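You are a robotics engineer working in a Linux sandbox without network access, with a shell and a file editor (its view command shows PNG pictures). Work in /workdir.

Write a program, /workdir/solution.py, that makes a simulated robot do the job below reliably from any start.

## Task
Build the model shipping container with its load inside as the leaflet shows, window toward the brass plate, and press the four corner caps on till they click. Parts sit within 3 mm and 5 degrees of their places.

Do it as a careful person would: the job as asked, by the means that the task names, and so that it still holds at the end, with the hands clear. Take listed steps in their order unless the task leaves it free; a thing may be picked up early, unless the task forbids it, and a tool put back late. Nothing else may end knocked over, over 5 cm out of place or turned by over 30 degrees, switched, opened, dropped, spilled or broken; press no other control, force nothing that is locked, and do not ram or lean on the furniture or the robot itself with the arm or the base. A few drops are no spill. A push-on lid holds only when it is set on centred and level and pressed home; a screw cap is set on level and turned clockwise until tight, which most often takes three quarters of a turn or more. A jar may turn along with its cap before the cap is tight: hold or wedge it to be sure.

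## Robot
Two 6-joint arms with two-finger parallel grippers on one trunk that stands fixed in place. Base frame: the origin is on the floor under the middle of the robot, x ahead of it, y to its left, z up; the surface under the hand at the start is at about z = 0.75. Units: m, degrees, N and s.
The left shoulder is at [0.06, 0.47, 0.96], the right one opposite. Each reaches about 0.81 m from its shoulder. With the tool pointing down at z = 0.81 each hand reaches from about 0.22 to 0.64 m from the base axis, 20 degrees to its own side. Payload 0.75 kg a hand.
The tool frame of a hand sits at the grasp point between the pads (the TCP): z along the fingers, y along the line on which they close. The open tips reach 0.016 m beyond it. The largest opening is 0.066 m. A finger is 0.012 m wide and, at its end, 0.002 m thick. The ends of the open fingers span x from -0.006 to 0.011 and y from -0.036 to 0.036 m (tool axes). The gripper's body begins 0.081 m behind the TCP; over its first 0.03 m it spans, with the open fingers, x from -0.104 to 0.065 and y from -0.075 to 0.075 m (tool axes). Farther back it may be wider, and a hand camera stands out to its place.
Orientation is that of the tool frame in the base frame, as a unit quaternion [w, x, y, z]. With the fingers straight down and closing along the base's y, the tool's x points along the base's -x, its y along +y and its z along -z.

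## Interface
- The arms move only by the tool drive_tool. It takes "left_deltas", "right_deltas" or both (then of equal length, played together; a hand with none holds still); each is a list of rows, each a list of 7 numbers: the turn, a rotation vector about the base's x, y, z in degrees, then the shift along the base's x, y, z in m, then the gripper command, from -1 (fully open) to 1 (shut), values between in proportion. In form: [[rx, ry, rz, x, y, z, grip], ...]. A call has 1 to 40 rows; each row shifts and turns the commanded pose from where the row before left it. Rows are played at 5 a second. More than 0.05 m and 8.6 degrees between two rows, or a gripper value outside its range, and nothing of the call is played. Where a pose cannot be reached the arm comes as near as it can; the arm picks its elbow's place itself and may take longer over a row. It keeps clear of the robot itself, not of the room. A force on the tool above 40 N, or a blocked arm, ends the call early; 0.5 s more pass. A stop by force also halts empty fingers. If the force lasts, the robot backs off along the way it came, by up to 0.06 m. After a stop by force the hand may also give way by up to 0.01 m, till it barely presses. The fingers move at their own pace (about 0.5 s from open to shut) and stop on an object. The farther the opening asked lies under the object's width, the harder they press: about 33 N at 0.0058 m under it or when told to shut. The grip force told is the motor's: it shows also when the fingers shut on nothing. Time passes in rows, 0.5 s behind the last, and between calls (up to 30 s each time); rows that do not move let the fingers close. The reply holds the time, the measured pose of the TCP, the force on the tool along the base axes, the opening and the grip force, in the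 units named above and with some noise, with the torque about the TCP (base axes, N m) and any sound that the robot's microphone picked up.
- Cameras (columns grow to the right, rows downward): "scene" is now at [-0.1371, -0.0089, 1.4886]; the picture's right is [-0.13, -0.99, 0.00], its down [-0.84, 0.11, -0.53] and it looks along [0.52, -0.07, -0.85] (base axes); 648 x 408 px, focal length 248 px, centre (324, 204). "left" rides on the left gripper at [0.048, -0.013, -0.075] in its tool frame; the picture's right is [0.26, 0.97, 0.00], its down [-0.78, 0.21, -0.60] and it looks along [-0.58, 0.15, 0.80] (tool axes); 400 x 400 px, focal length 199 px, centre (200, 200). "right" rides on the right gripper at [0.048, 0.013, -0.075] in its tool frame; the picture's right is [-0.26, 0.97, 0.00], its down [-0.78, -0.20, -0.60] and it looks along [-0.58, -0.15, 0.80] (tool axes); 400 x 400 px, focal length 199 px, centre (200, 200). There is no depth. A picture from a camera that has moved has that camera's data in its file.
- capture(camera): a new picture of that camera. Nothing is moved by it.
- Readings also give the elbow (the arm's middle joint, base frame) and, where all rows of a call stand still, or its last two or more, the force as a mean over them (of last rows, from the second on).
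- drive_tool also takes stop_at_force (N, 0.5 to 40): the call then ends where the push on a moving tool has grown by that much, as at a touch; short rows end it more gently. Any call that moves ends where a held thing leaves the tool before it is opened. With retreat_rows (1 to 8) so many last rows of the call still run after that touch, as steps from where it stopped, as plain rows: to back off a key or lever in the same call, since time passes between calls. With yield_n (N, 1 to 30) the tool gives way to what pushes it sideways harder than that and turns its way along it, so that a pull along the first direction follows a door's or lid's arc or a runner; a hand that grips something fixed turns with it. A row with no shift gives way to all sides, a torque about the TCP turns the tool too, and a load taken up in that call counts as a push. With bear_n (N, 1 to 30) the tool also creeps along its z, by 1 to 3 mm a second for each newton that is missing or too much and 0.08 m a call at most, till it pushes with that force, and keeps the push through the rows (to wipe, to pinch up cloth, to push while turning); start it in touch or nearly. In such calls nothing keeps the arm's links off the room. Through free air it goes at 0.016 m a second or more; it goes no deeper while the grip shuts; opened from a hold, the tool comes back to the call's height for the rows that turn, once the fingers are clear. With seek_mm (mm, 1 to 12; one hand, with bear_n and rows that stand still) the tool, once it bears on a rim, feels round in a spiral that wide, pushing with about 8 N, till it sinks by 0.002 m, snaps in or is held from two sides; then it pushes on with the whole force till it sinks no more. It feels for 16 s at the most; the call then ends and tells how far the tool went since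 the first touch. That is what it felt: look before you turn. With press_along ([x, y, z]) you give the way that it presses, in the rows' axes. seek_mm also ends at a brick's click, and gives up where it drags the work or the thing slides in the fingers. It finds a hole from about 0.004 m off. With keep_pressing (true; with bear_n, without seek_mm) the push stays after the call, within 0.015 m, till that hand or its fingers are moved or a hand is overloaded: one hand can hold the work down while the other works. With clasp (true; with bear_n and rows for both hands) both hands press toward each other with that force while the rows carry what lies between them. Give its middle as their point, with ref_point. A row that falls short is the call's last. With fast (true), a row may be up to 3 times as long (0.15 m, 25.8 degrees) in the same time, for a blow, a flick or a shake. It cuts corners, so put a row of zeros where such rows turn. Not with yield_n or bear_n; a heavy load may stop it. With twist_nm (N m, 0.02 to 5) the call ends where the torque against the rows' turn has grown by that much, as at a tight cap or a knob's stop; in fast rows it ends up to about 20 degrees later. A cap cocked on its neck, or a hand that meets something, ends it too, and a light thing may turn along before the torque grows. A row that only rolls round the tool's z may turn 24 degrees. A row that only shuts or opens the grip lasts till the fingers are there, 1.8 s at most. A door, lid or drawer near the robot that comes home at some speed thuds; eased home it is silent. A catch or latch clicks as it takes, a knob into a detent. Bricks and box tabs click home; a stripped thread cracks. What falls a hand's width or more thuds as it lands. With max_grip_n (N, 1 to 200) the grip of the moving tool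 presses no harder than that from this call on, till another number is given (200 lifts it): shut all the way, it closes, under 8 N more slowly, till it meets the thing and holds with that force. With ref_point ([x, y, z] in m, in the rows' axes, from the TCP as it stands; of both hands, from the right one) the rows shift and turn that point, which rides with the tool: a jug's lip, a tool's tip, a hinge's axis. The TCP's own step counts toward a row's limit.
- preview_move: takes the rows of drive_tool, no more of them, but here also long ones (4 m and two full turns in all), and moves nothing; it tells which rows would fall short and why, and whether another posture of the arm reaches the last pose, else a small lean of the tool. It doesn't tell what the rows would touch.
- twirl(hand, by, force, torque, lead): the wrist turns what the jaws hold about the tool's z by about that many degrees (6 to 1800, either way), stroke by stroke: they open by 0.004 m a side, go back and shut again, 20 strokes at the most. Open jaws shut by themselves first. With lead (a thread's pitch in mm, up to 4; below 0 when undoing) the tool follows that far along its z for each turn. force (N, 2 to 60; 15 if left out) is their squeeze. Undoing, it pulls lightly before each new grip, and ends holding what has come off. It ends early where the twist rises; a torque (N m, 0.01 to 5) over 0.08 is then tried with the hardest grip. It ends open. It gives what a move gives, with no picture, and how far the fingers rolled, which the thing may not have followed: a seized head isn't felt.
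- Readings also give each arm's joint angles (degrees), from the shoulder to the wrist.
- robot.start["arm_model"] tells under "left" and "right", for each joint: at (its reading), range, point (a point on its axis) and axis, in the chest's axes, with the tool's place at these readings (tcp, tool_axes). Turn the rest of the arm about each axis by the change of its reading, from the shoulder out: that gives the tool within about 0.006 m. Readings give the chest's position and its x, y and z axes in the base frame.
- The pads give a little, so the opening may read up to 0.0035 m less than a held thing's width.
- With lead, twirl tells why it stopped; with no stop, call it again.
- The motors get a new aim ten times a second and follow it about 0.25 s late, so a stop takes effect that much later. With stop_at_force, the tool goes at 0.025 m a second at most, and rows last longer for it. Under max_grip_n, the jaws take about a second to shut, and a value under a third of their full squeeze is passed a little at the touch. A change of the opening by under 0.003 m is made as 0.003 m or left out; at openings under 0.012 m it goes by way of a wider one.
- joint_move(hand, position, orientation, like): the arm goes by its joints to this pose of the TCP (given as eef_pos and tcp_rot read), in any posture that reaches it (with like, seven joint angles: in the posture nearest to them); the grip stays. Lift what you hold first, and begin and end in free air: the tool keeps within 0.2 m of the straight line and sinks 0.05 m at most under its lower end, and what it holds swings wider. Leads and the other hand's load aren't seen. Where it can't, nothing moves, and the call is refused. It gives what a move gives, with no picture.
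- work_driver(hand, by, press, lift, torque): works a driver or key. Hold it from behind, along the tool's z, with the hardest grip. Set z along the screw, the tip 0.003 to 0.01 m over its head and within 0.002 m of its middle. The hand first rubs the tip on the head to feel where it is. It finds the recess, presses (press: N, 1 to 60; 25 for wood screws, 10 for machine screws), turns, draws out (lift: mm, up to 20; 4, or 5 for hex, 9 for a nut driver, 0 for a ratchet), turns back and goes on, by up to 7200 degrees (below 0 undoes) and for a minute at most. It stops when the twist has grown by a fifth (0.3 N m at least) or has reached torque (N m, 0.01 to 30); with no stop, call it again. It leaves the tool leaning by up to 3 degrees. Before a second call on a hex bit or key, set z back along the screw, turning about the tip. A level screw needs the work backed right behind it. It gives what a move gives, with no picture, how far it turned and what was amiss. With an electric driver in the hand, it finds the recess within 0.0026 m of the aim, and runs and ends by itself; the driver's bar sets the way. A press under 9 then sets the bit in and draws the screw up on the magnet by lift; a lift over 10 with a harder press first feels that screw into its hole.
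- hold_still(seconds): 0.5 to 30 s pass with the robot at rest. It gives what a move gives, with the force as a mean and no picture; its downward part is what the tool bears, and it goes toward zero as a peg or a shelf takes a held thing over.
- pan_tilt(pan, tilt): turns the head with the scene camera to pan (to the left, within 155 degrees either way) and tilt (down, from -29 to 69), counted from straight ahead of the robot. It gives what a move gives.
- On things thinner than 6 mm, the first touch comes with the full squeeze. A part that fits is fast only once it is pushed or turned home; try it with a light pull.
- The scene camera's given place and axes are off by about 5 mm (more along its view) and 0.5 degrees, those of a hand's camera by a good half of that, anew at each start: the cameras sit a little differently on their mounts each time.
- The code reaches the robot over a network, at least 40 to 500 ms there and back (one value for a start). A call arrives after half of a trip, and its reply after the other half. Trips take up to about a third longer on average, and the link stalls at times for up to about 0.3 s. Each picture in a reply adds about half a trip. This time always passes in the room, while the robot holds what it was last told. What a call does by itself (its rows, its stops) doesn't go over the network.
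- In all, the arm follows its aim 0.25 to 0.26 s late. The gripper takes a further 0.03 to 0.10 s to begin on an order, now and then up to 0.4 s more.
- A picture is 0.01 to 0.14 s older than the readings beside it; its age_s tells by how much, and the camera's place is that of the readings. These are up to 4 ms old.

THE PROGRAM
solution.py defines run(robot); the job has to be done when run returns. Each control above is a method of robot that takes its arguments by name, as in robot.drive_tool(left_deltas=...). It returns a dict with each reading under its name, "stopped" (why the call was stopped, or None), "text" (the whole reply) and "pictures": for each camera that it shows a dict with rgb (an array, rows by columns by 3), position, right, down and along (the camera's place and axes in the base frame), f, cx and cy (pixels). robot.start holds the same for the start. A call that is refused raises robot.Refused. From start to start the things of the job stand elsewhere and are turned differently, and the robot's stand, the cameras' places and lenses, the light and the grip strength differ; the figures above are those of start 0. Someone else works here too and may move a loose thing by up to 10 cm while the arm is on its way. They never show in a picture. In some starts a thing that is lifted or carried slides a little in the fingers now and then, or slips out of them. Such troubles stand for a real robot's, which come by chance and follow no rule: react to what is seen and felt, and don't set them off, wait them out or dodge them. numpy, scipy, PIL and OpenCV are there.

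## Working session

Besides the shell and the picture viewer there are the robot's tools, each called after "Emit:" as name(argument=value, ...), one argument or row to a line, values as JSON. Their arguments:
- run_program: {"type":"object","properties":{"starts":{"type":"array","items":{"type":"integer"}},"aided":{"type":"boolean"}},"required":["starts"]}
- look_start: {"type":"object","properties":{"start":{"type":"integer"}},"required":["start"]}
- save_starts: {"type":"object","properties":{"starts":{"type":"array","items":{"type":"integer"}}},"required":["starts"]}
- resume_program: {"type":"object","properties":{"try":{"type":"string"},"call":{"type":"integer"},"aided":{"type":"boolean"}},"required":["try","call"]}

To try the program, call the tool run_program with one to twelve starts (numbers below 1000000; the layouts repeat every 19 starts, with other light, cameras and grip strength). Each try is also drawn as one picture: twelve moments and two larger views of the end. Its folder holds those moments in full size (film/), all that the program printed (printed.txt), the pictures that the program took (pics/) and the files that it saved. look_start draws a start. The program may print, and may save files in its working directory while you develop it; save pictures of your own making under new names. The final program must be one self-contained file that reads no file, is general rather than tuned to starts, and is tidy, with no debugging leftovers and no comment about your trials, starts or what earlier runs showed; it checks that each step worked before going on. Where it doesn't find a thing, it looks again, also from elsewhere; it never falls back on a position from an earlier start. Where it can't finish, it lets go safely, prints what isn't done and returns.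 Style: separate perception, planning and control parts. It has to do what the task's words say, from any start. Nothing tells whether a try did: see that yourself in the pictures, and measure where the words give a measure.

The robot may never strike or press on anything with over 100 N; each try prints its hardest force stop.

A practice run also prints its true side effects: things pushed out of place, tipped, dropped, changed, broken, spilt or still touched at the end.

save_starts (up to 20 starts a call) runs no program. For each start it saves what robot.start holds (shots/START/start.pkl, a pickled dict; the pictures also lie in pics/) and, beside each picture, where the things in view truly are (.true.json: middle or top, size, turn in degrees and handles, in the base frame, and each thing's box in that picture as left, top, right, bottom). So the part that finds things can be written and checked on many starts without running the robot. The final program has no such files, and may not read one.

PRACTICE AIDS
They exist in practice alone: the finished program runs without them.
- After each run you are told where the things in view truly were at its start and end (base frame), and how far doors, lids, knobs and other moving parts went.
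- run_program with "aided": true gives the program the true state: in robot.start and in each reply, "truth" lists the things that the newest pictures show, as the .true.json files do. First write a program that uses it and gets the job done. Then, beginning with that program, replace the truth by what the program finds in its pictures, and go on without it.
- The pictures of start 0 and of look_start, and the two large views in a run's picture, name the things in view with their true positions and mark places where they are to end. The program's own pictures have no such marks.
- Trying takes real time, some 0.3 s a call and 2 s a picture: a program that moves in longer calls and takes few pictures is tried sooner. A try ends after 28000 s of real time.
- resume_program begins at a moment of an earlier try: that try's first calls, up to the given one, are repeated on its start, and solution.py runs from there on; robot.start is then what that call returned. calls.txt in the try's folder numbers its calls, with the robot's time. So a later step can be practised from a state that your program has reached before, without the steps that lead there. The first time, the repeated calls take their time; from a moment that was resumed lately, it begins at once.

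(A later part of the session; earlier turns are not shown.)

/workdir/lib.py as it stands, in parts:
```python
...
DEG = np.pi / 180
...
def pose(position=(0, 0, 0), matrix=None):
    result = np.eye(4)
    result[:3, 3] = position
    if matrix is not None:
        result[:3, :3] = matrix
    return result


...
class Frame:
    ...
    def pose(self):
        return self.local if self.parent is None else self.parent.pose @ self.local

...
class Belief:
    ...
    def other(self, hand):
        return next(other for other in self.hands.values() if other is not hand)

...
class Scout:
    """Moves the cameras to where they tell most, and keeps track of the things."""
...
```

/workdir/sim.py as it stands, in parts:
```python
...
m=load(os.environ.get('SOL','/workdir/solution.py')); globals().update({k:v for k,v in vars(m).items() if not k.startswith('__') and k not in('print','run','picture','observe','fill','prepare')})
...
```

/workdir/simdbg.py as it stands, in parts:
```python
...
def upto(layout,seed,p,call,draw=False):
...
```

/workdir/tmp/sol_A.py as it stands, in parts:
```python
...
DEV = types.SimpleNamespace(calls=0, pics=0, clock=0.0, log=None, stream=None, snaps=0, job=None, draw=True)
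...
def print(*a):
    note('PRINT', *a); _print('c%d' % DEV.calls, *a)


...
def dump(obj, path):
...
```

```bash
cd /workdir && cat sim.py dev_tail.py simbatch.sh build.sh
```

```text
"""sim.py layout seed [slip slide move] : my own rough stand-in for the robot, to test the program's logic offline"""
import os; os.environ['OMP_NUM_THREADS']='1'
import sys, pickle, time, numpy as np, cv2
from rp import load
m=load(os.environ.get('SOL','/workdir/solution.py')); globals().update({k:v for k,v in vars(m).items() if not k.startswith('__') and k not in('print','run','picture','observe','fill','prepare')})
KINDS={k.name:k for k in PARTS+(PLINTH,BOARD)}
RGB={'table':(.52,.53,.46)}
def colour(name):
    r,b,v=Picture.COLOURS[name][0]; t=np.array(RGB['table']); c=t*np.exp([r,0,b]); return c/c.max()*t.max()*np.exp(v)
def box_faces(lo,hi):
    F=[]
    for a in range(3):
        b,c=(a+1)%3,(a+2)%3
        for s,v in((-1,lo[a]),(1,hi[a])):
            q=np.zeros((4,3)); q[:,a]=v; q[:,b]=lo[b],hi[b],hi[b],lo[b]; q[:,c]=lo[c],lo[c],hi[c],hi[c]; F.append((q,np.eye(3)[a]*s))
    return F
def cyl_faces(x,y,r,lo,hi,n=24):
    a=np.arange(n+1)*2*np.pi/n; P=np.c_[x+r*np.cos(a),y+r*np.sin(a)]; F=[(np.c_[P[:-1],np.full(n,lo)],-Z),(np.c_[P[:-1],np.full(n,hi)],Z)]
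    for i in range(n): F.append((np.array([[*P[i],lo],[*P[i+1],lo],[*P[i+1],hi],[*P[i],hi]]),np.array([np.cos(a[i]+np.pi/n),np.sin(a[i]+np.pi/n),0])))
    return F
_F={}
def faces(shape,col,kind=None):
    key=id(shape)
    if key not in _F:
        F=[(q,n,colour('yellow') if kind is ROOF and hi[2]>.01 else col*.55 if kind is PLINTH and hi[2]<.013 else col) for lo,hi in shape.boxes for q,n in box_faces(lo,hi)]+[(q,n,col) for c in shape.cylinders for q,n in cyl_faces(*c)]
        if kind is PLINTH:
            F=[(q,n,col) for q,n,c in F]+[(q,n,col*.7) for q,n in box_faces(np.array([-134.7,-65.6,.5])*MM,np.array([134.7,65.6,12.8])*MM)]+[(q,n,np.array([.6,.48,.15])) for q,n in box_faces(np.array([-45,-66.2,2])*MM,np.array([45,-65,11])*MM)]
        if kind is CAP: F+=[(q,n,col*.25) for q,n in cyl_faces(0,0,3.2*MM,-.15*MM,MM,10)]
        if kind is ROOF: F+=[(q,n,col*.3) for x,y in RODS for q,n in cyl_faces(x*MM,y*MM,3.4*MM,MM,4.15*MM,10)]
        _F[key]=(shape,F,np.array([f[0][0] for f in F]),np.array([f[1] for f in F]))
    return _F[key][1:]
def render(cam,f,w,h,bodies,fingers,rng,k=3):
    W,H=w*k,h*k; fk=f*k; cx,cy=(w/2-.55+.5)*k-.5,(h/2-.55+.5)*k-.5
    zb=np.zeros((H,W),np.float32); idx=np.zeros((H,W),np.uint16); pal=[(.25,.15,.1)]; back=inverse(cam)
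    U=((np.arange(W)-cx)/fk).astype(np.float32); V=((np.arange(H)-cy)/fk).astype(np.float32)[:,None]
    for T,(F,P0,N0) in bodies:
        v=back@T; eye=inverse(v)[:3,3]
        for i in np.flatnonzero(((eye-P0)*N0).sum(1)>1e-6):
            q,n,c=F[i]; p=apply(v,q)
            if p[:,2].max()<.01: continue
            if p[:,2].min()<.01:
                o=[]
                for a,b in zip(p,np.roll(p,-1,0)):
                    if a[2]>=.01:o.append(a)
                    if (a[2]<.01)!=(b[2]<.01): o.append(a+(b-a)*(.01-a[2])/(b[2]-a[2]))
                p=np.array(o)
            px=p[:,:2]/p[:,2:]*fk+(cx,cy); x0,y0=np.maximum(np.floor(px.min(0)),0).astype(int); x1,y1=np.minimum(np.ceil(px.max(0))+1,(W,H)).astype(int)
            if x1<=x0 or y1<=y0: continue
            if np.abs(px).max()>6000:
                ok,px=cv2.intersectConvexConvex(cv2.convexHull(np.float32(px)),np.float32([[-9,-9],[W+9,-9],[W+9,H+9],[-9,H+9]]))
                if px is None: continue
                px=px.reshape(-1,2)
            mask=np.zeros((y1-y0,x1-x0),np.uint8); cv2.fillConvexPoly(mask,np.int32(np.rint((px-(x0,y0))*16)),1,8,4)
            nc=v[:3,:3]@n; nc=np.float32(nc/(nc@p[0])); wz=np.minimum(nc[0]*U[x0:x1]+(nc[1]*V[y0:y1]+nc[2]),np.float32(1/p[:,2].min()))
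            sel=(mask>0)&(wz>zb[y0:y1,x0:x1]); np.copyto(zb[y0:y1,x0:x1],wz,where=sel); np.copyto(idx[y0:y1,x0:x1],len(pal),where=sel)
            nw=T[:3,:3]@n; pal.append(c*(.72+.28*nw[2]+.1*nw[0]+.06*nw[1]))
    for cs in fingers:
        pal.append((.1,.1,.1)); cv2.fillConvexPoly(idx,cv2.convexHull(np.int32((cs[:,:2]/np.maximum(cs[:,2:],.002)*fk+(cx,cy)).clip(-20000,20000))),len(pal)-1)
    pal=np.uint8(np.clip(np.array(pal)*255,0,255)); im=cv2.resize(pal[idx],(w,h),interpolation=cv2.INTER_AREA).astype(np.float32)
    d=cv2.resize(zb,(w,h),interpolation=cv2.INTER_AREA); d=1/np.maximum(d,.5); im*=(1-np.clip((d-cv2.GaussianBlur(d,(0,0),4))*90,0,.25))[...,None]
    return np.uint8(np.clip(cv2.GaussianBlur(im,(0,0),.6)+rng.normal(0,2,im.shape),0,255))
class Obj:
    def __init__(s,kind,T): s.kind,s.shape,s.solid,s.local,s.parent,s.seat,s.latched=kind,kind.shape,kind.solid,T,None,None,False
    @property
    def pose(s): return s.local if s.parent is None else s.parent.pose@s.local
    @property
    def middle(s): return apply(s.pose,s.shape.middle)
    def put(s,parent,T): s.parent,s.local=parent,T if parent is None else inverse(parent.pose)@T
class SArm:
    def __init__(s,name,rng):
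        s.name,s.chain=name,Chain(SIDES[name]); s.off=rng.normal(0,1,6)*np.array([.8,.4,.4,1.8,1.8,2])*DEG; s.boff=rng.normal(0,.7*MM,3)
        s.q=s.chain.solve(pose((.32,.15*SIDES[name],1.05),DOWN)); s.free=s.q; s.cmd=s.chain.tool(s.q); s.open=WIDEST; s.grip=-1; s.held=None; s.rod=None; s.force=0
        s.mount=nudge(CAMERA_MOUNT[name],rng.normal(0,1,6)*spread(.2,.2,1.8,3)); s.wob=np.zeros(6); s.bias=rng.normal(0,.04*DEG,(2,6))
    @property
    def pose(s): return shifted(s.chain.tool(s.q+s.off),s.boff)
class Sim:
    class Refused(Exception): pass
    def __init__(s,layout,seed,slip=0,slide=0,move=0):
        s.rng=rng=np.random.default_rng(seed*100+layout); s.p=slip,slide,move; s.clock=0; s.sound=''; s.events=[]; s.warned={}; s.moves=0
        T,_=pickle.load(open('/workdir/tmp/worlds.pkl','rb'))[layout]; s.things=[]; s.fix=[]
        for n,P in T:
            k=KINDS[n]; o=Obj(k,P)
            if k in(PLINTH,BOARD) or k in WALLS: o.local=flat_pose(*P[:2,3],RACK_FLOOR if k in WALLS else TABLE,yaw_of(P))
            elif np.abs(P[2,:3]).max()>.985: s.rest(o,P)
            s.things.append(o)
            if k in WALLS: s.fix.append((k,Fixture(k.rack,o.pose)))
        s.plinth=s.things[0]; s.seats=[t for st in leaflet(s.plinth) for t in st]
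        s.edge=min(.27,min(apply(o.pose,o.shape.corners)[:,0].min() for o in s.things)-.02)
        while sum(o.kind is CAP for o in s.things)<4: o=Obj(CAP,pose((.56,-.55,.8))); s.drop(o,.02); s.things.append(o)
        s.arms={n:SArm(n,rng) for n in SIDES}; s.head=(-5,55); s.serr=rng.normal(0,1,6)*spread(.3,.3,3,5)
        s.table=Shape([block(600,750,-30,0,s.edge/MM+600,0)])
        s.start=s.reply(); s.start['pictures']={n:s.shot(n) for n in('scene','left','right')}
    def log(s,*a): s.events.append('c%d '%m.DEV.calls+' '.join(map(m._fmt,a))); m.note('SIM',*a)
    def floor(s,P,skip):
        h=np.full(len(P),TABLE)
        for t in s.things:
            if t is not skip and t.kind in(BOARD,PLINTH,PALLET,BIN,ROOF) and t.pose[2,2]>.99 and not isinstance(t.parent,SArm):
                L=apply(inverse(t.pose),P)[:,:2]
                for lo,hi in t.solid.boxes:
                    if (hi-lo)[:2].max()>.01: h=np.maximum(h,((L>=lo[:2])&(L<=hi[:2])).all(1)*(t.pose[2,3]+hi[2]))
        return h
    def rest(s,o,P):
        mid=apply(P,o.shape.middle); R=levelled(P) if o.kind.folds else turn_onto(P[:3,2],Z*np.sign(P[2,2]) if abs(P[2,2])>.7 else unit(P[:3,2]*(1,1,0)))@P[:3,:3]
        T=shifted(o.kind.resting(R.round(9)),np.r_[mid[:2],0]); pts=apply(T,o.shape.marks[::3,0]); pts=pts[pts[:,2]<.004]
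        o.put(None,shifted(T,Z*s.floor(pts,o).max()))
    def clash(s,o):
        P=apply(o.pose,o.shape.marks[::3,0]); return any(t is not o and (t.solid.distance(apply(inverse(t.pose),P))<-.0005).any() for t in s.things+[f for _,f in s.fix]) or o.middle[0]<s.edge+.02
    def drop(s,o,far,keep=False):
        mid=o.middle; P0=o.pose
        for n in range(300):
            R=P0[:3,:3] if keep else rot(Z*s.rng.uniform(0,7))@rot(Y*np.pi/2*s.rng.choice({PALLET:[0,0,0,2],BIN:[0,0,1,2],POST:[1],ROOF:[0],CAP:[0,1,2]}.get(o.kind,[0,1])))
            s.rest(o,pose(mid+s.rng.normal(0,far*(1+n/30),3),R)); P=apply(o.pose,o.shape.marks[::3,0])
            if not s.clash(o) and np.ptp(s.floor(P,o))<.006 and not((keep or o.kind is POST) and s.floor(P,o).max()>.7625): return
    def shot(s,n):
        B=[(pose(Z*TABLE),faces(s.table,np.array(RGB['table'])))]+[(o.pose,faces(o.shape,colour(o.kind.colour),o.kind)) for o in s.things]+[(f.pose,faces(f.shape,colour('wood'))) for _,f in s.fix]
        for a in s.arms.values():
            if a.name!=n:
                e,w=a.chain.forward(a.q+a.off)[1][2:4]; B+=[(a.pose,faces(gripper_shape(round(a.open/MM)),np.full(3,.13))),(pose(w,turn_onto(Z,e-w)),faces(FOREARM_SHAPE,np.full(3,.13)))]
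        if n=='scene':
            told=pose((-.135,0,1.49),rot(Z*s.head[0]*DEG)@rot(Y*s.head[1]*DEG)@np.array([[0,0,1],[-1,0,0],[0,-1,0.]])); rgb=render(nudge(told,s.serr),280,648,408,B,[],s.rng); f,c=280.,(324.,204.)
        else:
            a=s.arms[n]; told=a.chain.tool(a.q)@CAMERA_MOUNT[n]; f,c=199.,(200.,200.)
            rgb=render(a.pose@a.mount,f,400,400,B,[apply(inverse(a.mount),x) for x in finger_corners(a.open)],s.rng)
        return dict(position=told[:3,3],right=told[:3,0],down=told[:3,1],along=told[:3,2],f=f,cx=c[0],cy=c[1],rgb=rgb)
    def reply(s,stop=None):
        s.clock+=.8; r=dict(stopped=stop,text=s.sound,clock=round(s.clock,1),pictures={}); s.sound=''
        for n,a in s.arms.items():
            T=a.chain.tool(a.q); r.update({n+'_eef_pos':T[:3,3].round(4).tolist(),n+'_tcp_rot':np.roll(Rotation.from_matrix(T[:3,:3]).as_quat(),1).round(3).tolist(),n+'_joint angles':np.insert(a.q/DEG,2,0).round(1).tolist(),n+'_gripper_width':round(a.open-(.0005 if a.held else 0),4),n+'_contact_force':[0,0,a.force]})
        return r
    def capture(s,camera): s.clock+=.5; return dict(stopped=None,text='',pictures={camera:s.shot(camera)})
    def pan_tilt(s,pan,tilt): s.head=pan,tilt; return s.reply()
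    def joint_move(s,hand,position,orientation,like):
        a=s.arms[hand]; a.cmd=pose(position,Rotation.from_quat(np.roll(orientation,-1)).as_matrix()); s.step(a,a.cmd); s.clock+=1.5; return s.reply()
    def slots(s,o):
        """places where the part can go in: (key, pose, depth, play)"""
        out=[(t,t.place,t.depth,t.play) for t in s.seats if t.kind is o.kind and not t.part and all(g.part for g in t.guides)]
        return out+[(f,f.pose,.02,np.array([.004,.0008])) for k,f in s.fix if k is o.kind]
    def sunk(s,o):
        """how far the held part is under what bears it"""
        P=o.pose
        for key,T,depth,play in s.slots(o):
            L=inverse(T)@P; L=min(L@o.kind.turns,key=lambda x:norm(x[:3,:3]-np.eye(3)))
            if norm(L[:2,3])<.012 and L[2,2]>.97:
                yaw=abs(yaw_of(L))*o.shape.high[1::-1]*bool(o.kind.folds)
                if L[2,3]>depth: o.seat=None; return -1
                if o.seat is not key and (np.abs(L[:2,3])+yaw<play+.0002).all(): o.seat=key
                if o.seat is key: return (.002 if o.kind is CAP and not o.latched else 0)-L[2,3]
                return depth-L[2,3]-.0005
        o.seat=None; pts=apply(P,o.shape.corners if o.kind.folds else o.shape.marks[::3,0])
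        return -1 if pts[:,2].min()>.89 else (s.floor(pts,o)-pts[:,2]).max()
    def step(s,a,T):
        c=a.chain.solve(T); c[[3,5]]+=np.round((a.free-c)[[3,5]]/(2*np.pi))*2*np.pi; tool,pts,axes=a.chain.forward(c)
        lo,hi=Arm.LAGS+Arm.SAGS*np.cross(np.repeat([pts[3],tool[:3,3]],3,0)-pts,axes)[:,2]+a.bias
        q=np.clip(a.free,c+lo+a.wob,c+hi+a.wob); before=a.pose; a.free=a.q=q; a.force=0; up=-1
        if a.held: up=s.sunk(a.held)
        elif a.open<.002:
            tip=apply(a.pose,np.array([[-2,0,16],[8.5,0,16]])*MM); tip=tip[tip[:,2].argmin()]
            for o in s.things:
                if o.kind is CAP and norm((o.middle-tip)[:2])<.008 and (o.pose[2,3]+CAP.height-tip[2])>0: up=o.pose[2,3]+CAP.height-tip[2]; cap=o
        if up>0:
            J=a.chain.jacobian(q)[5]; a.force=up/(J@(J/Arm.STIFFNESS)); a.q=q+J/Arm.STIFFNESS*a.force*.9; o=a.held or cap
            if o.kind is CAP and o.seat and not o.latched and a.force>s.rng.uniform(10,45)*(1 if a.held else .6):
                o.latched=True; s.sound='heard: snap'
                if not a.held: o.put(s.plinth,o.seat.place)
        if a.rod is not None:
            d=(a.pose@pose(PADS)-before@pose(PADS))[:2,3]; st=Slider.dragged(state_of(s.plinth),a.rod,complex(*d))[0]; s.plinth.local=flat_pose(st[0],st[1],TABLE,st[2])
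    def warn(s,what,depth):
        if depth>s.warned.get((what,m.DEV.calls//6),.0015): s.warned[what,m.DEV.calls//6]=depth+.004; s.log('HIT',what,'%.1f mm'%(depth*1e3))
    def hits(s,a):
        class H: parent=a
        b=hand_balls(H,a.open); b[60:,3]-=.005; P=apply(a.pose,b[:,:3]); s.warn(a.name+' hand/table',(TABLE+b[:,3]-P[:,2]).max())
        oa=[x for x in s.arms.values() if x is not a][0]; other=Fixture(gripper_shape(round(oa.open/MM)),oa.pose); L=apply(a.held.pose,a.held.shape.marks[::4,0]) if a.held else None
        for o in s.things+[f for _,f in s.fix]+[other]:
            if o is a.held or (a.rod is not None and o is s.plinth): continue
            back=inverse(o.pose); name=o.kind.name if hasattr(o,'kind') else 'arm' if o is other else 'rack'
            if norm(apply(back,a.pose[:3,3])-o.solid.middle)>o.solid.radius+.25: continue
            if not(a.open<.002 and name=='cap'): s.warn(a.name+' hand/'+name,(b[:,3]-o.solid.distance(apply(back,P))).max())
            if a.held and not a.held.seat and a.force==0: s.warn(a.held.kind.name+'/'+name,-o.solid.distance(apply(back,L)).min()-.001)
    def release(s,a):
        o,a.held=a.held,None; key=o.seat; a.soft=m.DEV.calls+1
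        if key is None:
            h=-s.sunk(o); P=o.pose; s.rest(o,P)
            if h>.012 or h<-.5 or s.clash(o) or o.kind in WALLS or (o.kind is POST and 12*DEG<tilt_of(P)<45*DEG): s.log('FELL',o.kind.name,h); s.drop(o,.015)
            else: o.local=shifted(o.local,s.rng.normal(0,.0005,3)*(1,1,0))
        elif isinstance(key,Seat):
            L=inverse(key.place)@o.pose; t=min(o.kind.turns,key=lambda x:norm((L@x)[:3,:3]-np.eye(3)))
            o.put(s.plinth,key.place@pose(np.r_[(L@t)[:2,3].clip(-.0006,.0006)*(.3 if o.kind is POST else 1),.002*(o.kind is CAP and not o.latched)])); key.part=o
        else: o.put(None,flat_pose(*o.pose[:2,3],RACK_FLOOR,yaw_of(o.pose))); o.seat=None
    def fingers(s,a,g):
        want=(1-g)/2*WIDEST
        if g==a.grip: return
        a.grip=g; s.clock+=.5
        if g<1:
            if a.held: s.release(a)
            a.rod=None; a.open=want; return
        pad=a.pose@pose(PADS); line=np.c_[np.zeros(133),np.linspace(-.033,.033,133),np.zeros(133)]; line=line[np.abs(line[:,1])<a.open/2]
        for o in s.things:
            if o.kind is BOARD or norm(o.middle-pad[:3,3])>.2: continue
            ins=np.any([o.solid.distance(apply(inverse(o.pose)@pad,line+d))<0 for d in np.array([(0,0,0),(3,0,3),(-3,0,3),(3,0,-8),(-3,0,-8)])*MM],0)
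            if ins.any():
                if o is s.plinth: a.open=.0059; L=apply(inverse(o.pose),pad[:3,3]); a.rod=complex(.113*np.sign(L[0]),.043*np.sign(L[1])); return
                L=inverse(pad)@o.pose; mid=apply(inverse(L),line[ins].mean(0)); ax=L[:3,np.abs(L[1,:3]).argmax()]; ax=ax*np.sign(ax[1])
                if not o.kind.folds and abs(L[1,2])<.7: ax=unit(Y-L[:3,2]*L[1,2])
                R=turn_onto(ax,Y)@L[:3,:3]; L=pose(-R@mid,R); pts=apply(L,o.shape.marks[:,0])[:,1]; L[1,3]-=apply(L,o.shape.middle)[1]
                a.open=.02 if o.kind is ROOF else np.ptp(pts); a.held=o; a.t0=s.clock; o.put(a,pad@L)
                if o.latched: s.log('BAD pulled a latched cap')
                if isinstance(o.seat,Seat): o.seat.part=None
                o.seat=([k for k,T,d,p in s.slots(o) if norm((o.middle-apply(T,o.shape.middle)))<.006]+[None])[0]
                u=s.rng.random(); a.fate='slip' if u<s.p[0] and o.kind not in WALLS else 'slide' if u>1-s.p[1] else None; a.when=s.rng.uniform(1,9); return
        a.open=0.
    def drive_tool(s,max_grip_n=None,**kw):
        (k,rows),=kw.items(); a=s.arms[k.split('_')[0]]; assert 1<=len(rows)<=40
        if any(norm(r[:3])>8.6 or norm(r[3:6])>.05 or abs(r[6])>1 or not np.isfinite(r).all() for r in rows): raise s.Refused('row too long')
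        if len(rows)>8 and not a.held and a.rod is None and m.DEV.calls>45 and s.moves<1 and s.rng.random()<s.p[2]:
            end=a.pose[:3,3]+np.sum([r[3:6] for r in rows],0); o=min([o for o in s.things if o.parent is None and o.kind is not BOARD and o.kind not in WALLS],key=lambda o:norm(o.middle-end))
            if norm(o.middle-end)<.12 and norm(o.middle-a.pose[:3,3])>.15:
                old=o.pose; s.moves+=1
                if o is s.plinth:
                    for n in range(99):
                        o.local=nudge(old,s.rng.normal(0,1,6)*spread(0,8,45,0)*(1-n/98))
                        if not s.clash(o): break
                else: s.drop(o,.045,True)
                s.log('MOVED',o.kind.name,norm((o.pose-old)[:3,3]))
        a.wob=s.rng.normal(0,1,6)*Arm.SCATTER*.6*(np.abs(np.array(rows)[:,:6]).sum()>0)+a.wob*(np.abs(np.array(rows)[:,:6]).sum()==0)
        for n,r in enumerate(rows):
            new=pose(a.cmd[:3,3]+r[3:6],rot(np.array(r[:3])*DEG)@a.cmd[:3,:3]); k=1+int(norm(r[3:6])/.0015) if a.held and norm(r[3:6])<.013 else 1
            for j in range(k): s.step(a,blend(a.cmd,new,(j+1)/k))
            a.cmd=new; s.clock+=.2; s.fingers(a,r[6])
            if norm(r[:6])>0 and not(getattr(a,'soft',0)>=m.DEV.calls and n<2): s.hits(a)
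            if a.force>40: a.cmd=a.chain.tool(a.q); s.log('FORCE',a.force); return s.reply('the force passed its limit')
            if a.held and a.fate and s.clock>a.t0+a.when and norm(r[:6])>0 and not a.held.seat:
                o,fate,a.fate=a.held,a.fate,None; s.log(fate.upper(),o.kind.name,o.middle)
                if fate=='slide':
                    pad=a.pose@pose(PADS); o.put(a,pad@pose(s.rng.normal(0,.002,3)*(1,0,1),rot(Y*s.rng.normal(0,8*DEG)))@inverse(pad)@o.pose)
                else:
                    a.held=None; a.open=0.; o.put(None,o.pose); s.drop(o,.025); s.log('lies',o.middle,tilt_of(o.pose)/DEG); a.cmd=a.chain.tool(a.q); return s.reply('the held thing left the tool')
        return s.reply()
if __name__=='__main__':
    layout,seed=int(sys.argv[1]),int(sys.argv[2]); p=list(map(float,sys.argv[3:6])); d='/workdir/runs/s%d_%d'%(layout,seed)
    os.system(f'rm -rf {d}; mkdir -p {d}'); os.chdir(d); sim=Sim(layout,seed,*p); m.DEV.draw=bool(os.environ.get('DRAW')); out=[]; m._print=lambda *a: out.append(' '.join(map(str,a)))
    if not os.environ.get('DRAW'): m.pickle=type('P',(),dict(dump=lambda *a:0,Pickler=pickle.Pickler,Unpickler=pickle.Unpickler)); m.snapshot=lambda job:0
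    m.run(sim); left=[t.kind.name for t in sim.seats if not t.part or (t.kind is CAP and not t.part.latched)]
    if left==['cap']: print([(t.part and (t.part.latched)) for t in sim.seats[-4:]],[(o.middle.round(3),round(tilt_of(o.pose)/DEG),o.latched) for o in sim.things if o.kind is CAP])
    L=sorted(out[:-1]+sim.events,key=lambda l:int(l.split()[0][1:]))
    print('== s%d_%d'%(layout,seed),'OK' if not left else 'FAILED %d left (%s)'%(len(left),left[0]),out[-1]); print('\n'.join('   '+(l if 'Traceback' in l or 'File' in l else l[:110]) for l in L if 'is built' not in l))


# ---------------------------------------------------------------- development recorder (not in the final program)
import os, pickle, time, sys, traceback, types
cv2.setNumThreads(1)
RESUME = None
STOP_AFTER = None
DEV = types.SimpleNamespace(calls=0, pics=0, clock=0.0, log=None, stream=None, snaps=0, job=None, draw=True)
_G = globals()


def _fmt(v):
    if isinstance(v, np.ndarray):
        return np.array2string(v, precision=3 if np.abs(v).max(initial=0) < 0.8 else 2, suppress_small=True, max_line_width=300).replace('\n', '')
    if isinstance(v, (float, np.floating)):
        return '%.3f' % v
    return str(v)


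def note(*items):
    if DEV.log:
        DEV.log.write('c%d p%d t%.0f  ' % (DEV.calls, DEV.pics, DEV.clock) + ' '.join(map(_fmt, items)) + '\n'); DEV.log.flush()


_print = print
def print(*a):
    note('PRINT', *a); _print('c%d' % DEV.calls, *a)


def _named():
    out = {}
    for n, v in _G.items():
        if isinstance(v, (Kind, Shape, Fixture)) or (isinstance(v, type) and v.__module__ == Kind.__module__):
            out[n] = v
        if isinstance(v, Kind):
            for a in ('shape', 'solid', 'rack'):
                if hasattr(v, a): out[n + '.' + a] = getattr(v, a)
    return out


def dump(obj, path):
    ids = {id(v): n for n, v in _named().items()}
    class P(pickle.Pickler):
        def persistent_id(self, o):
            if isinstance(o, Recorder): return 'ROBOT'
            return ids.get(id(o))
    with open(path, 'wb') as f: P(f).dump(obj)


def undump(path, robot=None):
    names = dict(_named(), ROBOT=robot)
    class U(pickle.Unpickler):
        def persistent_load(self, n): return names[n]
    return U(open(path, 'rb')).load()


class Recorder:
    def __init__(self, robot):
        self.robot, self.Refused, self.start = robot, robot.Refused, robot.start
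    def __getattr__(self, control):
        def call(**kw):
            DEV.calls += 1
            try: r = getattr(self.robot, control)(**kw)
            except self.Refused as e:
                note('REFUSED', control, str(e)[:300]); raise
            DEV.clock = r.get('clock', DEV.clock)
            slim = {k: v for k, v in r.items() if k not in ('pictures', 'truth')}
            slim['pictures'] = {n: dict(p, rgb=cv2.imencode('.png', np.asarray(p['rgb'], np.uint8))[1]) for n, p in (r.get('pictures') or {}).items()}
            DEV.pics += len(slim['pictures'])
            if DEV.stream: pickle.dump((DEV.calls, control, kw, slim, r.get('truth')), DEV.stream); DEV.stream.flush()
            odd = [l for l in r['text'].splitlines() if not l.startswith(('left_', 'right_', 'clock', 'chest', 'head')) and control != 'capture']
            odd = [l for l in odd if 'joints allow' not in l and 'stops so far' not in l]
            odd = [l for l in odd if l not in DEV.__dict__.setdefault('seen', {}) or any(w in l.lower() for w in ('click', 'thud', 'sound', 'stop', 'heard'))]
            for l in odd: DEV.seen[l] = 1
            if odd or r.get('stopped'): note('REPLY', control, r.get('stopped'), ' | '.join(odd)[:400])
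            return r
        return call


def overlay(pic, traces, k=2):
    im = cv2.resize((255 * (pic.rgb / 255.) ** .7).astype(np.uint8), None, fx=k, fy=k, interpolation=cv2.INTER_CUBIC)
    for t in traces:
        t.locate()
        ok = np.abs(t.offsets) < .8 if hasattr(t, 'offsets') else np.ones(len(t.points), bool)
        for (x, y), o in zip((t.pixels + .5) * k - .5, ok):
            cv2.circle(im, (int(x * 16 + .5), int(y * 16 + .5)), 14, (255, 0, 255) if o and t.fit > .45 else (255, 0, 0) if t.fit > .45 else (255, 255, 0), -1, cv2.LINE_AA, 4)
    return im


_observe, _picture = Sight.observe, Sight.picture
def picture(self, data, hand=None):
    p = _picture(self, data, hand); p.number = DEV.pics; p.drawn = {}
    return p
def observe(self, pic, things=None):
    done = _observe(self, pic, things)
    if getattr(pic, 'number', -9) >= DEV.pics - 1:
        note('  saw', pic.hand.name[0] if pic.hand else 's', ' '.join('%s%s:%.2f/%d' % (t.kind.name[:5], '*' if isinstance(t.parent, Hand) else '', tr.fit, len(tr.points)) for t, tr in done.items() if len(done) < 3 or tr.fit < .6 or t.kind is PLINTH or t.parent), len(done))
        pic.drawn.update(done)
        if DEV.draw:
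            os.makedirs('ov', exist_ok=True)
            cv2.imwrite('ov/%03d.jpg' % pic.number, overlay(pic, [tr for t, tr in pic.drawn.items() if t in self.belief.things])[..., ::-1], [1, 88])
    return done
Sight.observe, Sight.picture = observe, picture


def snapshot(job):
    os.makedirs('snap', exist_ok=True)
    dump((job, DEV.calls, DEV.pics, RANDOM.bit_generator.state), 'snap/%04d.pkl' % DEV.calls)
    note('SNAP', DEV.calls, 'cpu', time.process_time())


_fill, _prepare = Job.fill, Job.prepare
def fill(self, seat):
    snapshot(self); note('=== FILL', seat.kind.name, seat.local[:3, 3], 'plinth', state_of(seat.plinth)[0])
    if STOP_AFTER is not None and sum(bool(s.part) for st in self.steps for s in st) >= STOP_AFTER: raise Trouble('dev stop')
    _fill(self, seat)
def prepare(self):
    _prepare(self)
    for h in self.belief.hands.values():
        note('calib', h.name, h.parent.errors[:6] / DEG, h.parent.errors[6:] / MM, 'mount', twist_between(CAMERA_MOUNT[h.name], h.camera.local) / spread(1, 1, 1, 1), 'sd', np.sqrt(np.diag(self.belief.cov)[h.camera.slot]) / spread(1, 1, 1, 1))
Job.fill, Job.prepare = fill, prepare


def run(robot):
    DEV.log, DEV.stream = open('log.txt', 'w'), open('stream.pkl', 'wb')
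    robot = Recorder(robot)
    pickle.dump((0, 'start', {}, {k: v for k, v in robot.start.items()}, None), DEV.stream)
    try:
        if RESUME:
            job, DEV.calls, DEV.pics, RANDOM.bit_generator.state = undump(RESUME, robot)
        else:
            job = Job(robot)
        DEV.job = job
        try:
            if not RESUME: job.prepare()
            job.build()
        except Trouble as trouble:
            print(f"Giving up: {trouble}.")
        job.finish()
    except Exception:
        print(traceback.format_exc()[-1500:])
    _print('calls', DEV.calls, 'pics', DEV.pics, 'clock', DEV.clock, 'cpu %.0f' % time.process_time())
#!/bin/bash
# simbatch.sh out "slip slide move" seed layouts...
cd /workdir; out=$1; p=$2; seed=$3; shift 3; cp solution.py tmp/sol_$out.py; : > tmp/$out.txt
printf "%s\n" "$@" | SOL=/workdir/tmp/sol_$out.py xargs -P ${PAR:-2} -I{} sh -c "nice python3 sim.py {} $seed $p > tmp/$out.{}.part 2>&1; cat tmp/$out.{}.part >> tmp/$out.txt; rm tmp/$out.{}.part"
#!/bin/bash
# build.sh        -> lib.py (for offline work);  build.sh dev -> solution.py with recorder;  build.sh final -> clean solution.py
cd /workdir; cat src/[0-9]*.py > lib.py
if [ "$1" = dev ]; then cat lib.py dev_tail.py > solution.py; fi
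if [ "$1" = final ]; then cp lib.py solution.py; fi
```

```bash
cd /workdir && grep -n -i -E "press|snap" runs/017_start17/log.txt | grep -v SNAP | head -40; ls runs | head -60; cat src/78_slide.py | sed -n 1,110p
```

```text
507:c575 p119 t1244  press 0 [-0.08 -0.05  0.21 -0.37 -0.51 -2.1 ] 0
508:c576 p119 t1246  REPLY drive_tool None heard: snap
509:c576 p119 t1246  press 6 [ 0.11  0.03  0.02  0.41 -0.5  -1.27] 1
614:c720 p144 t1555  press 0 [-0.09 -0.39 -0.19  0.27 -0.17 -1.77] 1
615:c721 p144 t1557  REPLY drive_tool None heard: snap
616:c721 p144 t1557  press 6 [ 0.029 -0.156 -0.079  0.396 -0.614 -0.669] 2
632:c742 p147 t1602  REPLY drive_tool None heard: snap
633:c742 p147 t1602  press 0 [-0.17 -0.24  0.1  -0.22  0.06 -2.81] 3
650:c762 p150 t1650  REPLY drive_tool None heard: snap
651:c762 p150 t1650  press 0 [-0.06 -0.09 -0.03 -0.36 -1.24 -0.39] 4
002_start1
003_start13
004_start13
005_start13
006_start13
007_start13
008_start13
009_start0
009_start1
009_start10
009_start11
009_start2
009_start3
009_start4
009_start5
009_start6
009_start7
009_start8
009_start9
011_start0
011_start1
012_start0
013_start0
014_start0
014_start4
015_start4
016_start1
016_start2
016_start4
016_start5
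017_start1
017_start12
017_start14
017_start15
017_start16
017_start17
017_start18
017_start3
017_start5
017_start6
017_start7
017_start8
s14_1
s15_1
s17_0
s18_1
s3_1
s5_1
s7_1
s8_1


# ======================================================================================
# Planning: the leaflet, and where the plinth has to stand for it
# ======================================================================================

class Seat(Station):
    """A station on the plinth for one part, in millimetres and degrees.

    guides: the seats whose parts make the recess or the slots for it.
    """

    def __init__(self, plinth, kind, x, y, z, depth, play=(0.9, 0.9), yaw=0, guides=()):
        super().__init__(flat_pose(x * MM, y * MM, z * MM, yaw * DEG), kind.turns, depth * MM, np.array(play) * MM)
        self.plinth, self.kind, self.guides, self.part = plinth, kind, guides, None

    @property
    def place(self):
        """Where the part has to go, given where its guides have come to stand."""
        place, guides = self.local, [guide for guide in self.guides if guide.part]
        if len(guides) == len(self.guides) == 1:
            below = guides[0].part.local
            place = flat_pose(*below[:2, 3], place[2, 3], yaw_of(below))
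        elif len(guides) == 2:
            first, second = (apply(guide.part.local, Z * POST.height + 7 * MM * np.round(
                unit((self.local - guide.local)[:3, 3]) * 0.7)) for guide in guides)
            along = (second - first) * np.sign((second - first) @ place[:3, 0])
            place = flat_pose(*(first + second)[:2] / 2, place[2, 3], np.arctan2(along[1], along[0]))
        return self.plinth.pose @ place

    def meets(self, part):
        """Whether the part is of this seat's kind, and stands in it or at its mouth."""
        offset = part.middle - apply(self.place, part.shape.middle)
        return (part.kind is self.kind and tilt_of(part.pose) < 25 * DEG and norm(offset[:2]) < 10 * MM
                and -5 * MM < offset[2] < self.depth + 5 * MM)

    def takes(self, part):
        """Whether the part sits here, well within what the task allows."""
        error = twist_between(self.plinth.pose @ self.local, part.pose)
        turned = norm(error[:3] if self.kind.folds else error[:2])
        rise = apply(inverse(self.plinth.pose @ self.local) @ part.pose, part.shape.corners) - part.shape.corners
        note("seat", self.kind.name, error / spread(1, 1, 1, 1), rise[:, 2].max() / MM)
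        return turned < 4.2 * DEG and norm(error[3:]) < 2.7 * MM and rise[:, 2].max() < 2.7 * MM


def leaflet(plinth):
    """The steps of the leaflet. The plinth's x runs toward the door, and its -y toward the brass plate."""
    seat = functools.partial(Seat, plinth)
    pallets = [seat(PALLET, x, 0, 17.7, 5) for x in (-64, 0, 64)]
    load = [seat(kind, x, 0, 28.7, 5, guides=[pallet])
            for kind, x, pallet in zip((BIN, MARBLE, DRUM), (-64, 0, 64), pallets)]
    posts = [seat(POST, x, y, 22.7, 99) for x, y in RODS]

    def wall(kind, first, second):
        x, y = np.mean([RODS[first], RODS[second]], 0)
        return seat(kind, x, y, 22.7, 85, (1.1, 0.7), 90 if x else 0, [posts[first], posts[second]])

    return [pallets, load, [seat(BIN, -64, 0, 57.7, 4, guides=load[:1])], posts,
            [wall(SHORT_WALL, 0, 1), wall(LONG_WALL, 1, 3)], [wall(WINDOW, 0, 2), wall(DOOR, 2, 3)],
            [seat(ROOF, 0, 0, 107.7, 14)], [seat(CAP, x, y, 111.7, 10) for x, y in RODS]]


def state_of(plinth):
    return np.array([[*plinth.pose[:2, 3], yaw_of(plinth.pose)]])


def effort(side, seat, states):
    """Roughly what it costs that arm to reach over the seat, for each (x, y, yaw) of the plinth."""
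    count, leans = seat.kind.folds or 8, np.arange(0, 43, 7) * DEG
    turns = np.exp(1j * (states[:, 2:] + yaw_of(seat.local) + np.arange(count) * 2 * np.pi / count))
    shoulder = Chain(side).shoulder
    spots = (states[:, :2] - shoulder[:2]) @ (1, 1j) + np.exp(1j * states[:, 2]) * (seat.local[:2, 3] @ (1, 1j))
    flat = np.abs(spots[:, None, None] + 0.21 * turns[..., None] * np.sin(leans)).min(1)
    height = TABLE + seat.local[2, 3] + seat.lift + seat.kind.grip_height + 0.21 * np.cos(leans) - shoulder[2]
    stretch = np.maximum(np.hypot(flat, height) - 0.565, 0) / 0.025
    return np.minimum((0.5 * (leans / (25 * DEG)) ** 2 + 1.2 * stretch ** 2 + 9 * (stretch > 1.1)).min(1), 12)


def side_of(thing):
    return 1 if thing.middle[1] > -0.03 else -1


def pair_up(parts, seats):
    """Which of the parts of one kind should go to which seat, so that each arm has least to stretch."""
    costs = [[effort(side_of(part), seat, state_of(seat.plinth))[0] for seat in seats] for part in parts]
    return [(parts[row], seats[column]) for row, column in zip(*linear_sum_assignment(costs))]


def next_aim(kind, play, misses):
    """The twist from a station's mouth that is likeliest to fit, given those that did not."""
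    if not misses:
        return np.zeros(6)
    half = kind.shape.high[:2] * bool(kind.folds)
    guesses = RANDOM.standard_t(3, (1500, 6)) * (0, 0, 0.25 * MM / max(half[0], 25 * MM), 0.6 * MM, 0.6 * MM, 0)

    def fit(aims):
        gaps = np.abs(aims[:, None] - guesses)
        return (gaps[..., 3:5] + gaps[..., 2:3] * half[::-1] < play).all(-1)

    aims = guesses[:300] * (1, 1, 0.5, 1, 1, 1)
    return aims[(fit(aims) @ np.prod(1 - 0.85 * fit(np.array(misses)), 0)).argmax()]


class Slider:
    """Plans pulls on the rods that bring the plinth to where both arms can work on it."""

    GYRATION = 0.15
    CELL = 4 * MM
    CORNER = np.array([0.1, -0.5])
```

```bash
cd /workdir && awk '{c=substr($1,2)+0} c>=285 && c<=330' runs/s18_1/log.txt | cut -c1-170 | head -70; grep -n -B12 -A6 "HIT" runs/s5_1/log.txt | cut -c1-170 | head -50
```

```text
c289 p86 t680  settled 4 [ 0.26  -0.14   0.777 -0.06   0.082  0.043]
c290 p87 t680    saw r plint:0.95/198 marbl:0.86/61 6
c290 p87 t680    saw r drum*:0.91/76 1
c290 p87 t680    saw r drum*:0.93/76 1
c290 p87 t680  follow drum 1 [1.36 0.88] [1.25 0.89]
c291 p87 t682  dip drum [ 0.28 -0.85  0.54  1.46  0.05 -0.44]
c292 p87 t684  dip drum [ 0.22 -1.48  0.51  3.14 -0.05 -0.73]
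c292 p87 t684  miss drum 5
c295 p87 t690  settled 2 [ 0.568 -0.292  0.581 -0.171  0.285 -0.334]
c296 p88 t690    saw r palle:0.43/7 plint:0.97/203 marbl:0.91/61 7
c296 p88 t690    saw r drum*:0.91/77 1
c296 p88 t690    saw r drum*:0.91/77 1
c296 p88 t690  follow drum 1 [1.37 0.88] [1.18 0.88]
c302 p88 t702  settled 5 [ 0.18  0.    1.17 -0.14  0.32  0.05]
c303 p89 t702    saw r plint:0.96/194 marbl:0.92/61 6
c303 p89 t702    saw r drum*:0.90/77 1
c303 p89 t702    saw r drum*:0.92/72 1
c303 p89 t702  follow drum 1 [1.36 0.87] [1.2  0.88]
c304 p89 t704  dip drum [ 0.21 -0.51  0.81  1.28  0.32 -0.37]
c305 p89 t706  dip drum [ 0.07 -1.22  0.69  3.29 -0.39 -0.56]
c305 p89 t706  miss drum 6
c308 p89 t712  settled 2 [ 0.274  0.065  0.16  -0.102 -0.115  0.218]
c309 p90 t712    saw r plint:0.96/200 marbl:0.92/61 6
c309 p90 t712    saw r drum*:0.92/80 1
c309 p90 t712    saw r drum*:0.91/78 1
c309 p90 t712  follow drum 1 [1.38 0.88] [1.18 0.88]
c310 p90 t715  dip drum [ 0.25 -0.55  0.58  1.23 -0.33 -0.33]
c311 p90 t717  dip drum [ 0.18 -1.16  0.45  2.87 -0.74 -0.64]
c311 p90 t717  miss drum 7
c313 p90 t722  PRINT Trying again, as the drum does not go in.
c313 p90 t722  PRINT Trouble: the plinth is not to be made out.
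c317 p92 t735    saw r board:0.98/108 roof:0.96/100 2
c317 p92 t735    saw l palle:0.22/8 plint:0.78/200 bin:0.68/23 marbl:0.51/6 palle:0.64/11 palle:0.70/29 9
c317 p92 t735    saw r drum*:0.62/145 1
c317 p92 t735    saw l drum*:0.45/47 1
c317 p92 t735    saw r drum*:0.97/145 1
c317 p92 t735    saw l drum*:0.92/43 1
c317 p92 t735  follow drum 2 [1.37 0.57] [1.95 0.95]
c317 p92 t735  lined up drum 2 [ 0.49  2.75 -0.12  4.52  2.68  1.12]
c318 p92 t739  lower drum 0 [ 0.09 -0.13  0.09  0.97 -0.06  0.01]
c323 p93 t755    saw r plint:0.78/679 bin:0.80/84 marbl:0.98/46 palle:0.75/39 palle:0.89/49 palle:0.79/66 6
c323 p93 t755  plan direct 1.305
c323 p93 t755  move drum right [0.515 0.004 0.772] 0.073 True
c326 p94 t763    saw r  3
c326 p94 t763  settled 0 [-0.01 -0.17 -0.3   0.87  0.52 -0.46]
c328 p94 t768  settled 1 [-0.007 -0.317 -0.035  0.131  0.168 -0.34 ]
c329 p94 t770  shut 34.700
525-c266 p95 t650  seat bin [-0.146 -0.095  0.029  0.287 -0.278  0.145] 0.237
526-c266 p95 t650  === FILL marble block [0.    0.    0.029] plinth [ 0.342 -0.063 -0.385]
527-c266 p95 t650  plan direct 0.084
528-c266 p95 t650  move marble block right [ 0.426 -0.55   0.785] 0.016 True
529-c269 p96 t665    saw r long :0.50/78 8
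530-c269 p96 t665  settled 0 [ 0.21 -0.13 -0.14 -1.   -0.68  0.  ]
531-c271 p96 t670  settled 1 [-0.    0.07  0.04  0.88  0.21  0.07]
532-c272 p96 t672  shut 35.100
533-c273 p96 t672  SIM SLIP marble block [ 0.426 -0.551  0.786]
534-c273 p96 t672  SIM lies [ 0.429 -0.516  0.785] 0.000
535-c273 p96 t673  REPLY drive_tool the held thing left the tool 
536-c274 p96 t676  PRINT Trouble: the right arm was stopped (the held thing left the tool).
537:c276 p96 t677  SIM HIT right hand/marble block 3.8 mm
538-c278 p97 t685    saw r plint:0.80/607 bin:0.70/85 palle:1.00/36 palle:0.92/70 palle:0.81/82 5
539-c280 p98 t690    saw r  7
540-c282 p99 t695    saw r plint:0.96/9 bin:0.59/73 8
541-c284 p100 t698    saw r bin:0.58/91 post:0.60/63 10
542-c284 p100 t698    saw r marbl:1.00/72 1
543-c284 p100 t698    saw r marbl:1.00/42 1
--
1218-c846 p237 t2079    saw r cap*:0.95/22 1
1219-c846 p237 t2079    saw l cap*:1.00/28 1
1220-c846 p237 t2079    saw r cap*:0.93/29 1
1221-c846 p237 t2079    saw l cap*:1.00/28 1
1222-c846 p237 t2079  follow cap 2 [1.91 0.92] [1.81 0.92]
1223-c847 p237 t2082  dip cap [-0.64  0.53  0.13 -0.24 -1.04 -5.31]
1224-c848 p237 t2085  press 0 [-0.35  0.3  -0.08  1.31  1.21 -0.72] 3
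1225-c849 p237 t2087  press 6 [-0.14  0.39  0.02  1.53  0.68  0.28] 3
1226-c850 p237 t2089  press 11 [-0.28  0.39  0.09  1.16  1.36  0.52] 3
1227-c851 p237 t2091  press 16 [-0.25  0.42  0.11  1.27  1.14  0.35] 3
1228-c852 p237 t2094  REPLY drive_tool None heard: snap
1229-c852 p237 t2094  press 21 [-0.8   0.75 -0.37  5.96  2.86 -4.52] 4
1230:c854 p237 t2096  SIM HIT right hand/cap 2.8 mm
1231-c856 p237 t2109  PRINT The container is built.
```

```bash
cd /workdir && cat simdbg.py; awk '{c=substr($1,2)+0} c>=240 && c<=262' runs/s18_1/log.txt | cut -c1-170 | head -40; grep -h "lined up" runs/s*/log.txt | awk '{print $(NF-7)}' >/dev/null; grep "lined up" runs/s*/log.txt | grep -E "[a-z] 1 \[" | cut -c1-120 | head -20; grep -c "lined up" runs/s*/log.txt
```

```text
"""helpers: run the sim up to a call and hand back job and sim"""
import os,sys
os.environ['OMP_NUM_THREADS']='1'
from sim import *
np.set_printoptions(suppress=True,linewidth=220,precision=2)
class Stop(BaseException): pass
def upto(layout,seed,p,call,draw=False):
    d='/workdir/runs/s%d_%d'%(layout,seed); os.system(f'rm -rf {d}; mkdir -p {d}'); os.chdir(d); sim=Sim(layout,seed,*p); m.DEV.draw=draw; m._print=lambda *a:0
    for n in('drive_tool','capture','joint_move','pan_tilt'):
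        def wrap(f):
            def g(**k):
                if m.DEV.calls>call: raise Stop()
                return f(**k)
            return g
        setattr(sim,n,wrap(getattr(sim,n)))
    try: m.run(sim)
    except Stop: pass
    os.chdir('/workdir'); return m.DEV.job,sim
c242 p80 t598  settled 3 [-0.205  0.172  0.4   -0.221  0.284 -0.767]
c243 p81 t598    saw r palle:0.32/45 plint:0.96/196 marbl:0.94/53 7
c243 p81 t598    saw r drum*:0.75/78 1
c243 p81 t598    saw r drum*:0.89/79 1
c243 p81 t598  follow drum 1 [1.17 0.72] [1.18 0.86]
c249 p81 t609  settled 5 [ 1.15  1.59  0.56  0.32 -0.17  0.01]
c250 p82 t609    saw r plint:0.91/202 marbl:0.92/59 6
c250 p82 t609    saw r drum*:0.91/78 1
c250 p82 t609    saw r drum*:0.91/78 1
c250 p82 t609  follow drum 1 [1.38 0.87] [1.18 0.87]
c256 p82 t621  settled 5 [ 1.01  1.68  0.8  -0.01  0.02 -0.2 ]
c257 p82 t623  dip drum [ 0.95  1.25  0.7   1.13  0.03 -0.29]
c258 p82 t625  dip drum [ 0.95  0.58  0.65  2.85  0.07 -0.69]
c258 p82 t625  miss drum 1
runs/s15_1/log.txt:c277 p102 t724  lined up bin 1 [-1.05  6.35 -0.14  7.26 -0.95  6.65]
runs/s15_1/log.txt:c279 p103 t726  lined up bin 1 [ 0.34 -0.12 -0.02 -0.89 -0.15 -0.01]
runs/s18_1/log.txt:c239 p80 t591  lined up drum 1 [-0.07 -1.37  0.16  0.01  0.84 -0.51]
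runs/s18_1/log.txt:c699 p191 t1689  lined up cap 1 [ 0.102  0.145  0.062 -0.279 -0.375  0.281]
runs/s18_1/log.txt:c1009 p258 t2472  lined up cap 1 [ 0.1   0.98 -0.05  2.36  0.15  0.49]
runs/s3_1/log.txt:c664 p207 t1678  lined up cap 1 [ 0.047 -0.005 -0.068 -0.555  0.261 -0.238]
runs/s3_1/log.txt:c771 p236 t1955  lined up cap 1 [ 0.02 -0.21  0.13  1.14 -0.97 -0.53]
runs/s5_1/log.txt:c826 p231 t2025  lined up cap 1 [ 0.15  0.07 -0.26 -0.83  0.86 -0.36]
runs/s8_1/log.txt:c785 p213 t1895  lined up cap 1 [-0.21 -0.11 -0.12 -0.31  1.17 -0.02]
runs/s14_1/log.txt:20
runs/s15_1/log.txt:25
runs/s17_0/log.txt:20
runs/s18_1/log.txt:25
runs/s3_1/log.txt:23
runs/s5_1/log.txt:21
runs/s7_1/log.txt:22
runs/s8_1/log.txt:21
```

```bash
cd /workdir && cat > tmp/d1.py <<'E'
import sys; sys.path.insert(0,'/workdir')
from simdbg import *
import traceback
orig=m.Scout.go_and_look
def g(self,hand,*a,**k):
    try: return orig(self,hand,*a,**k)
    except m.Trouble as t:
        print('FAIL',m.DEV.calls,hand.name,t, 'at',hand.pose[:3,3],hand.parent.joints/DEG,'other',self.belief.other(hand).pose[:3,3],self.belief.other(hand).parent.joints/DEG)
        if m.DEV.calls>200: m.dump((m.DEV.job,hand,a,k),'/workdir/tmp/d1.pkl')
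        raise
m.Scout.go_and_look=g
job,sim=upto(18,1,(0.06,0.1,0.1),239)
E
time python3 tmp/d1.py
```

```text
FAIL 238 left there is no place to look from at [0.36 0.51 1.05] [ -5.73 -11.08 104.1    0.09  86.99  -5.72] other [ 0.35 -0.15  0.85] [ 58.93  50.61  64.17 -25.79 107.08 145.76]
real	0m56.925s
user	0m55.065s
sys	0m1.751s
```

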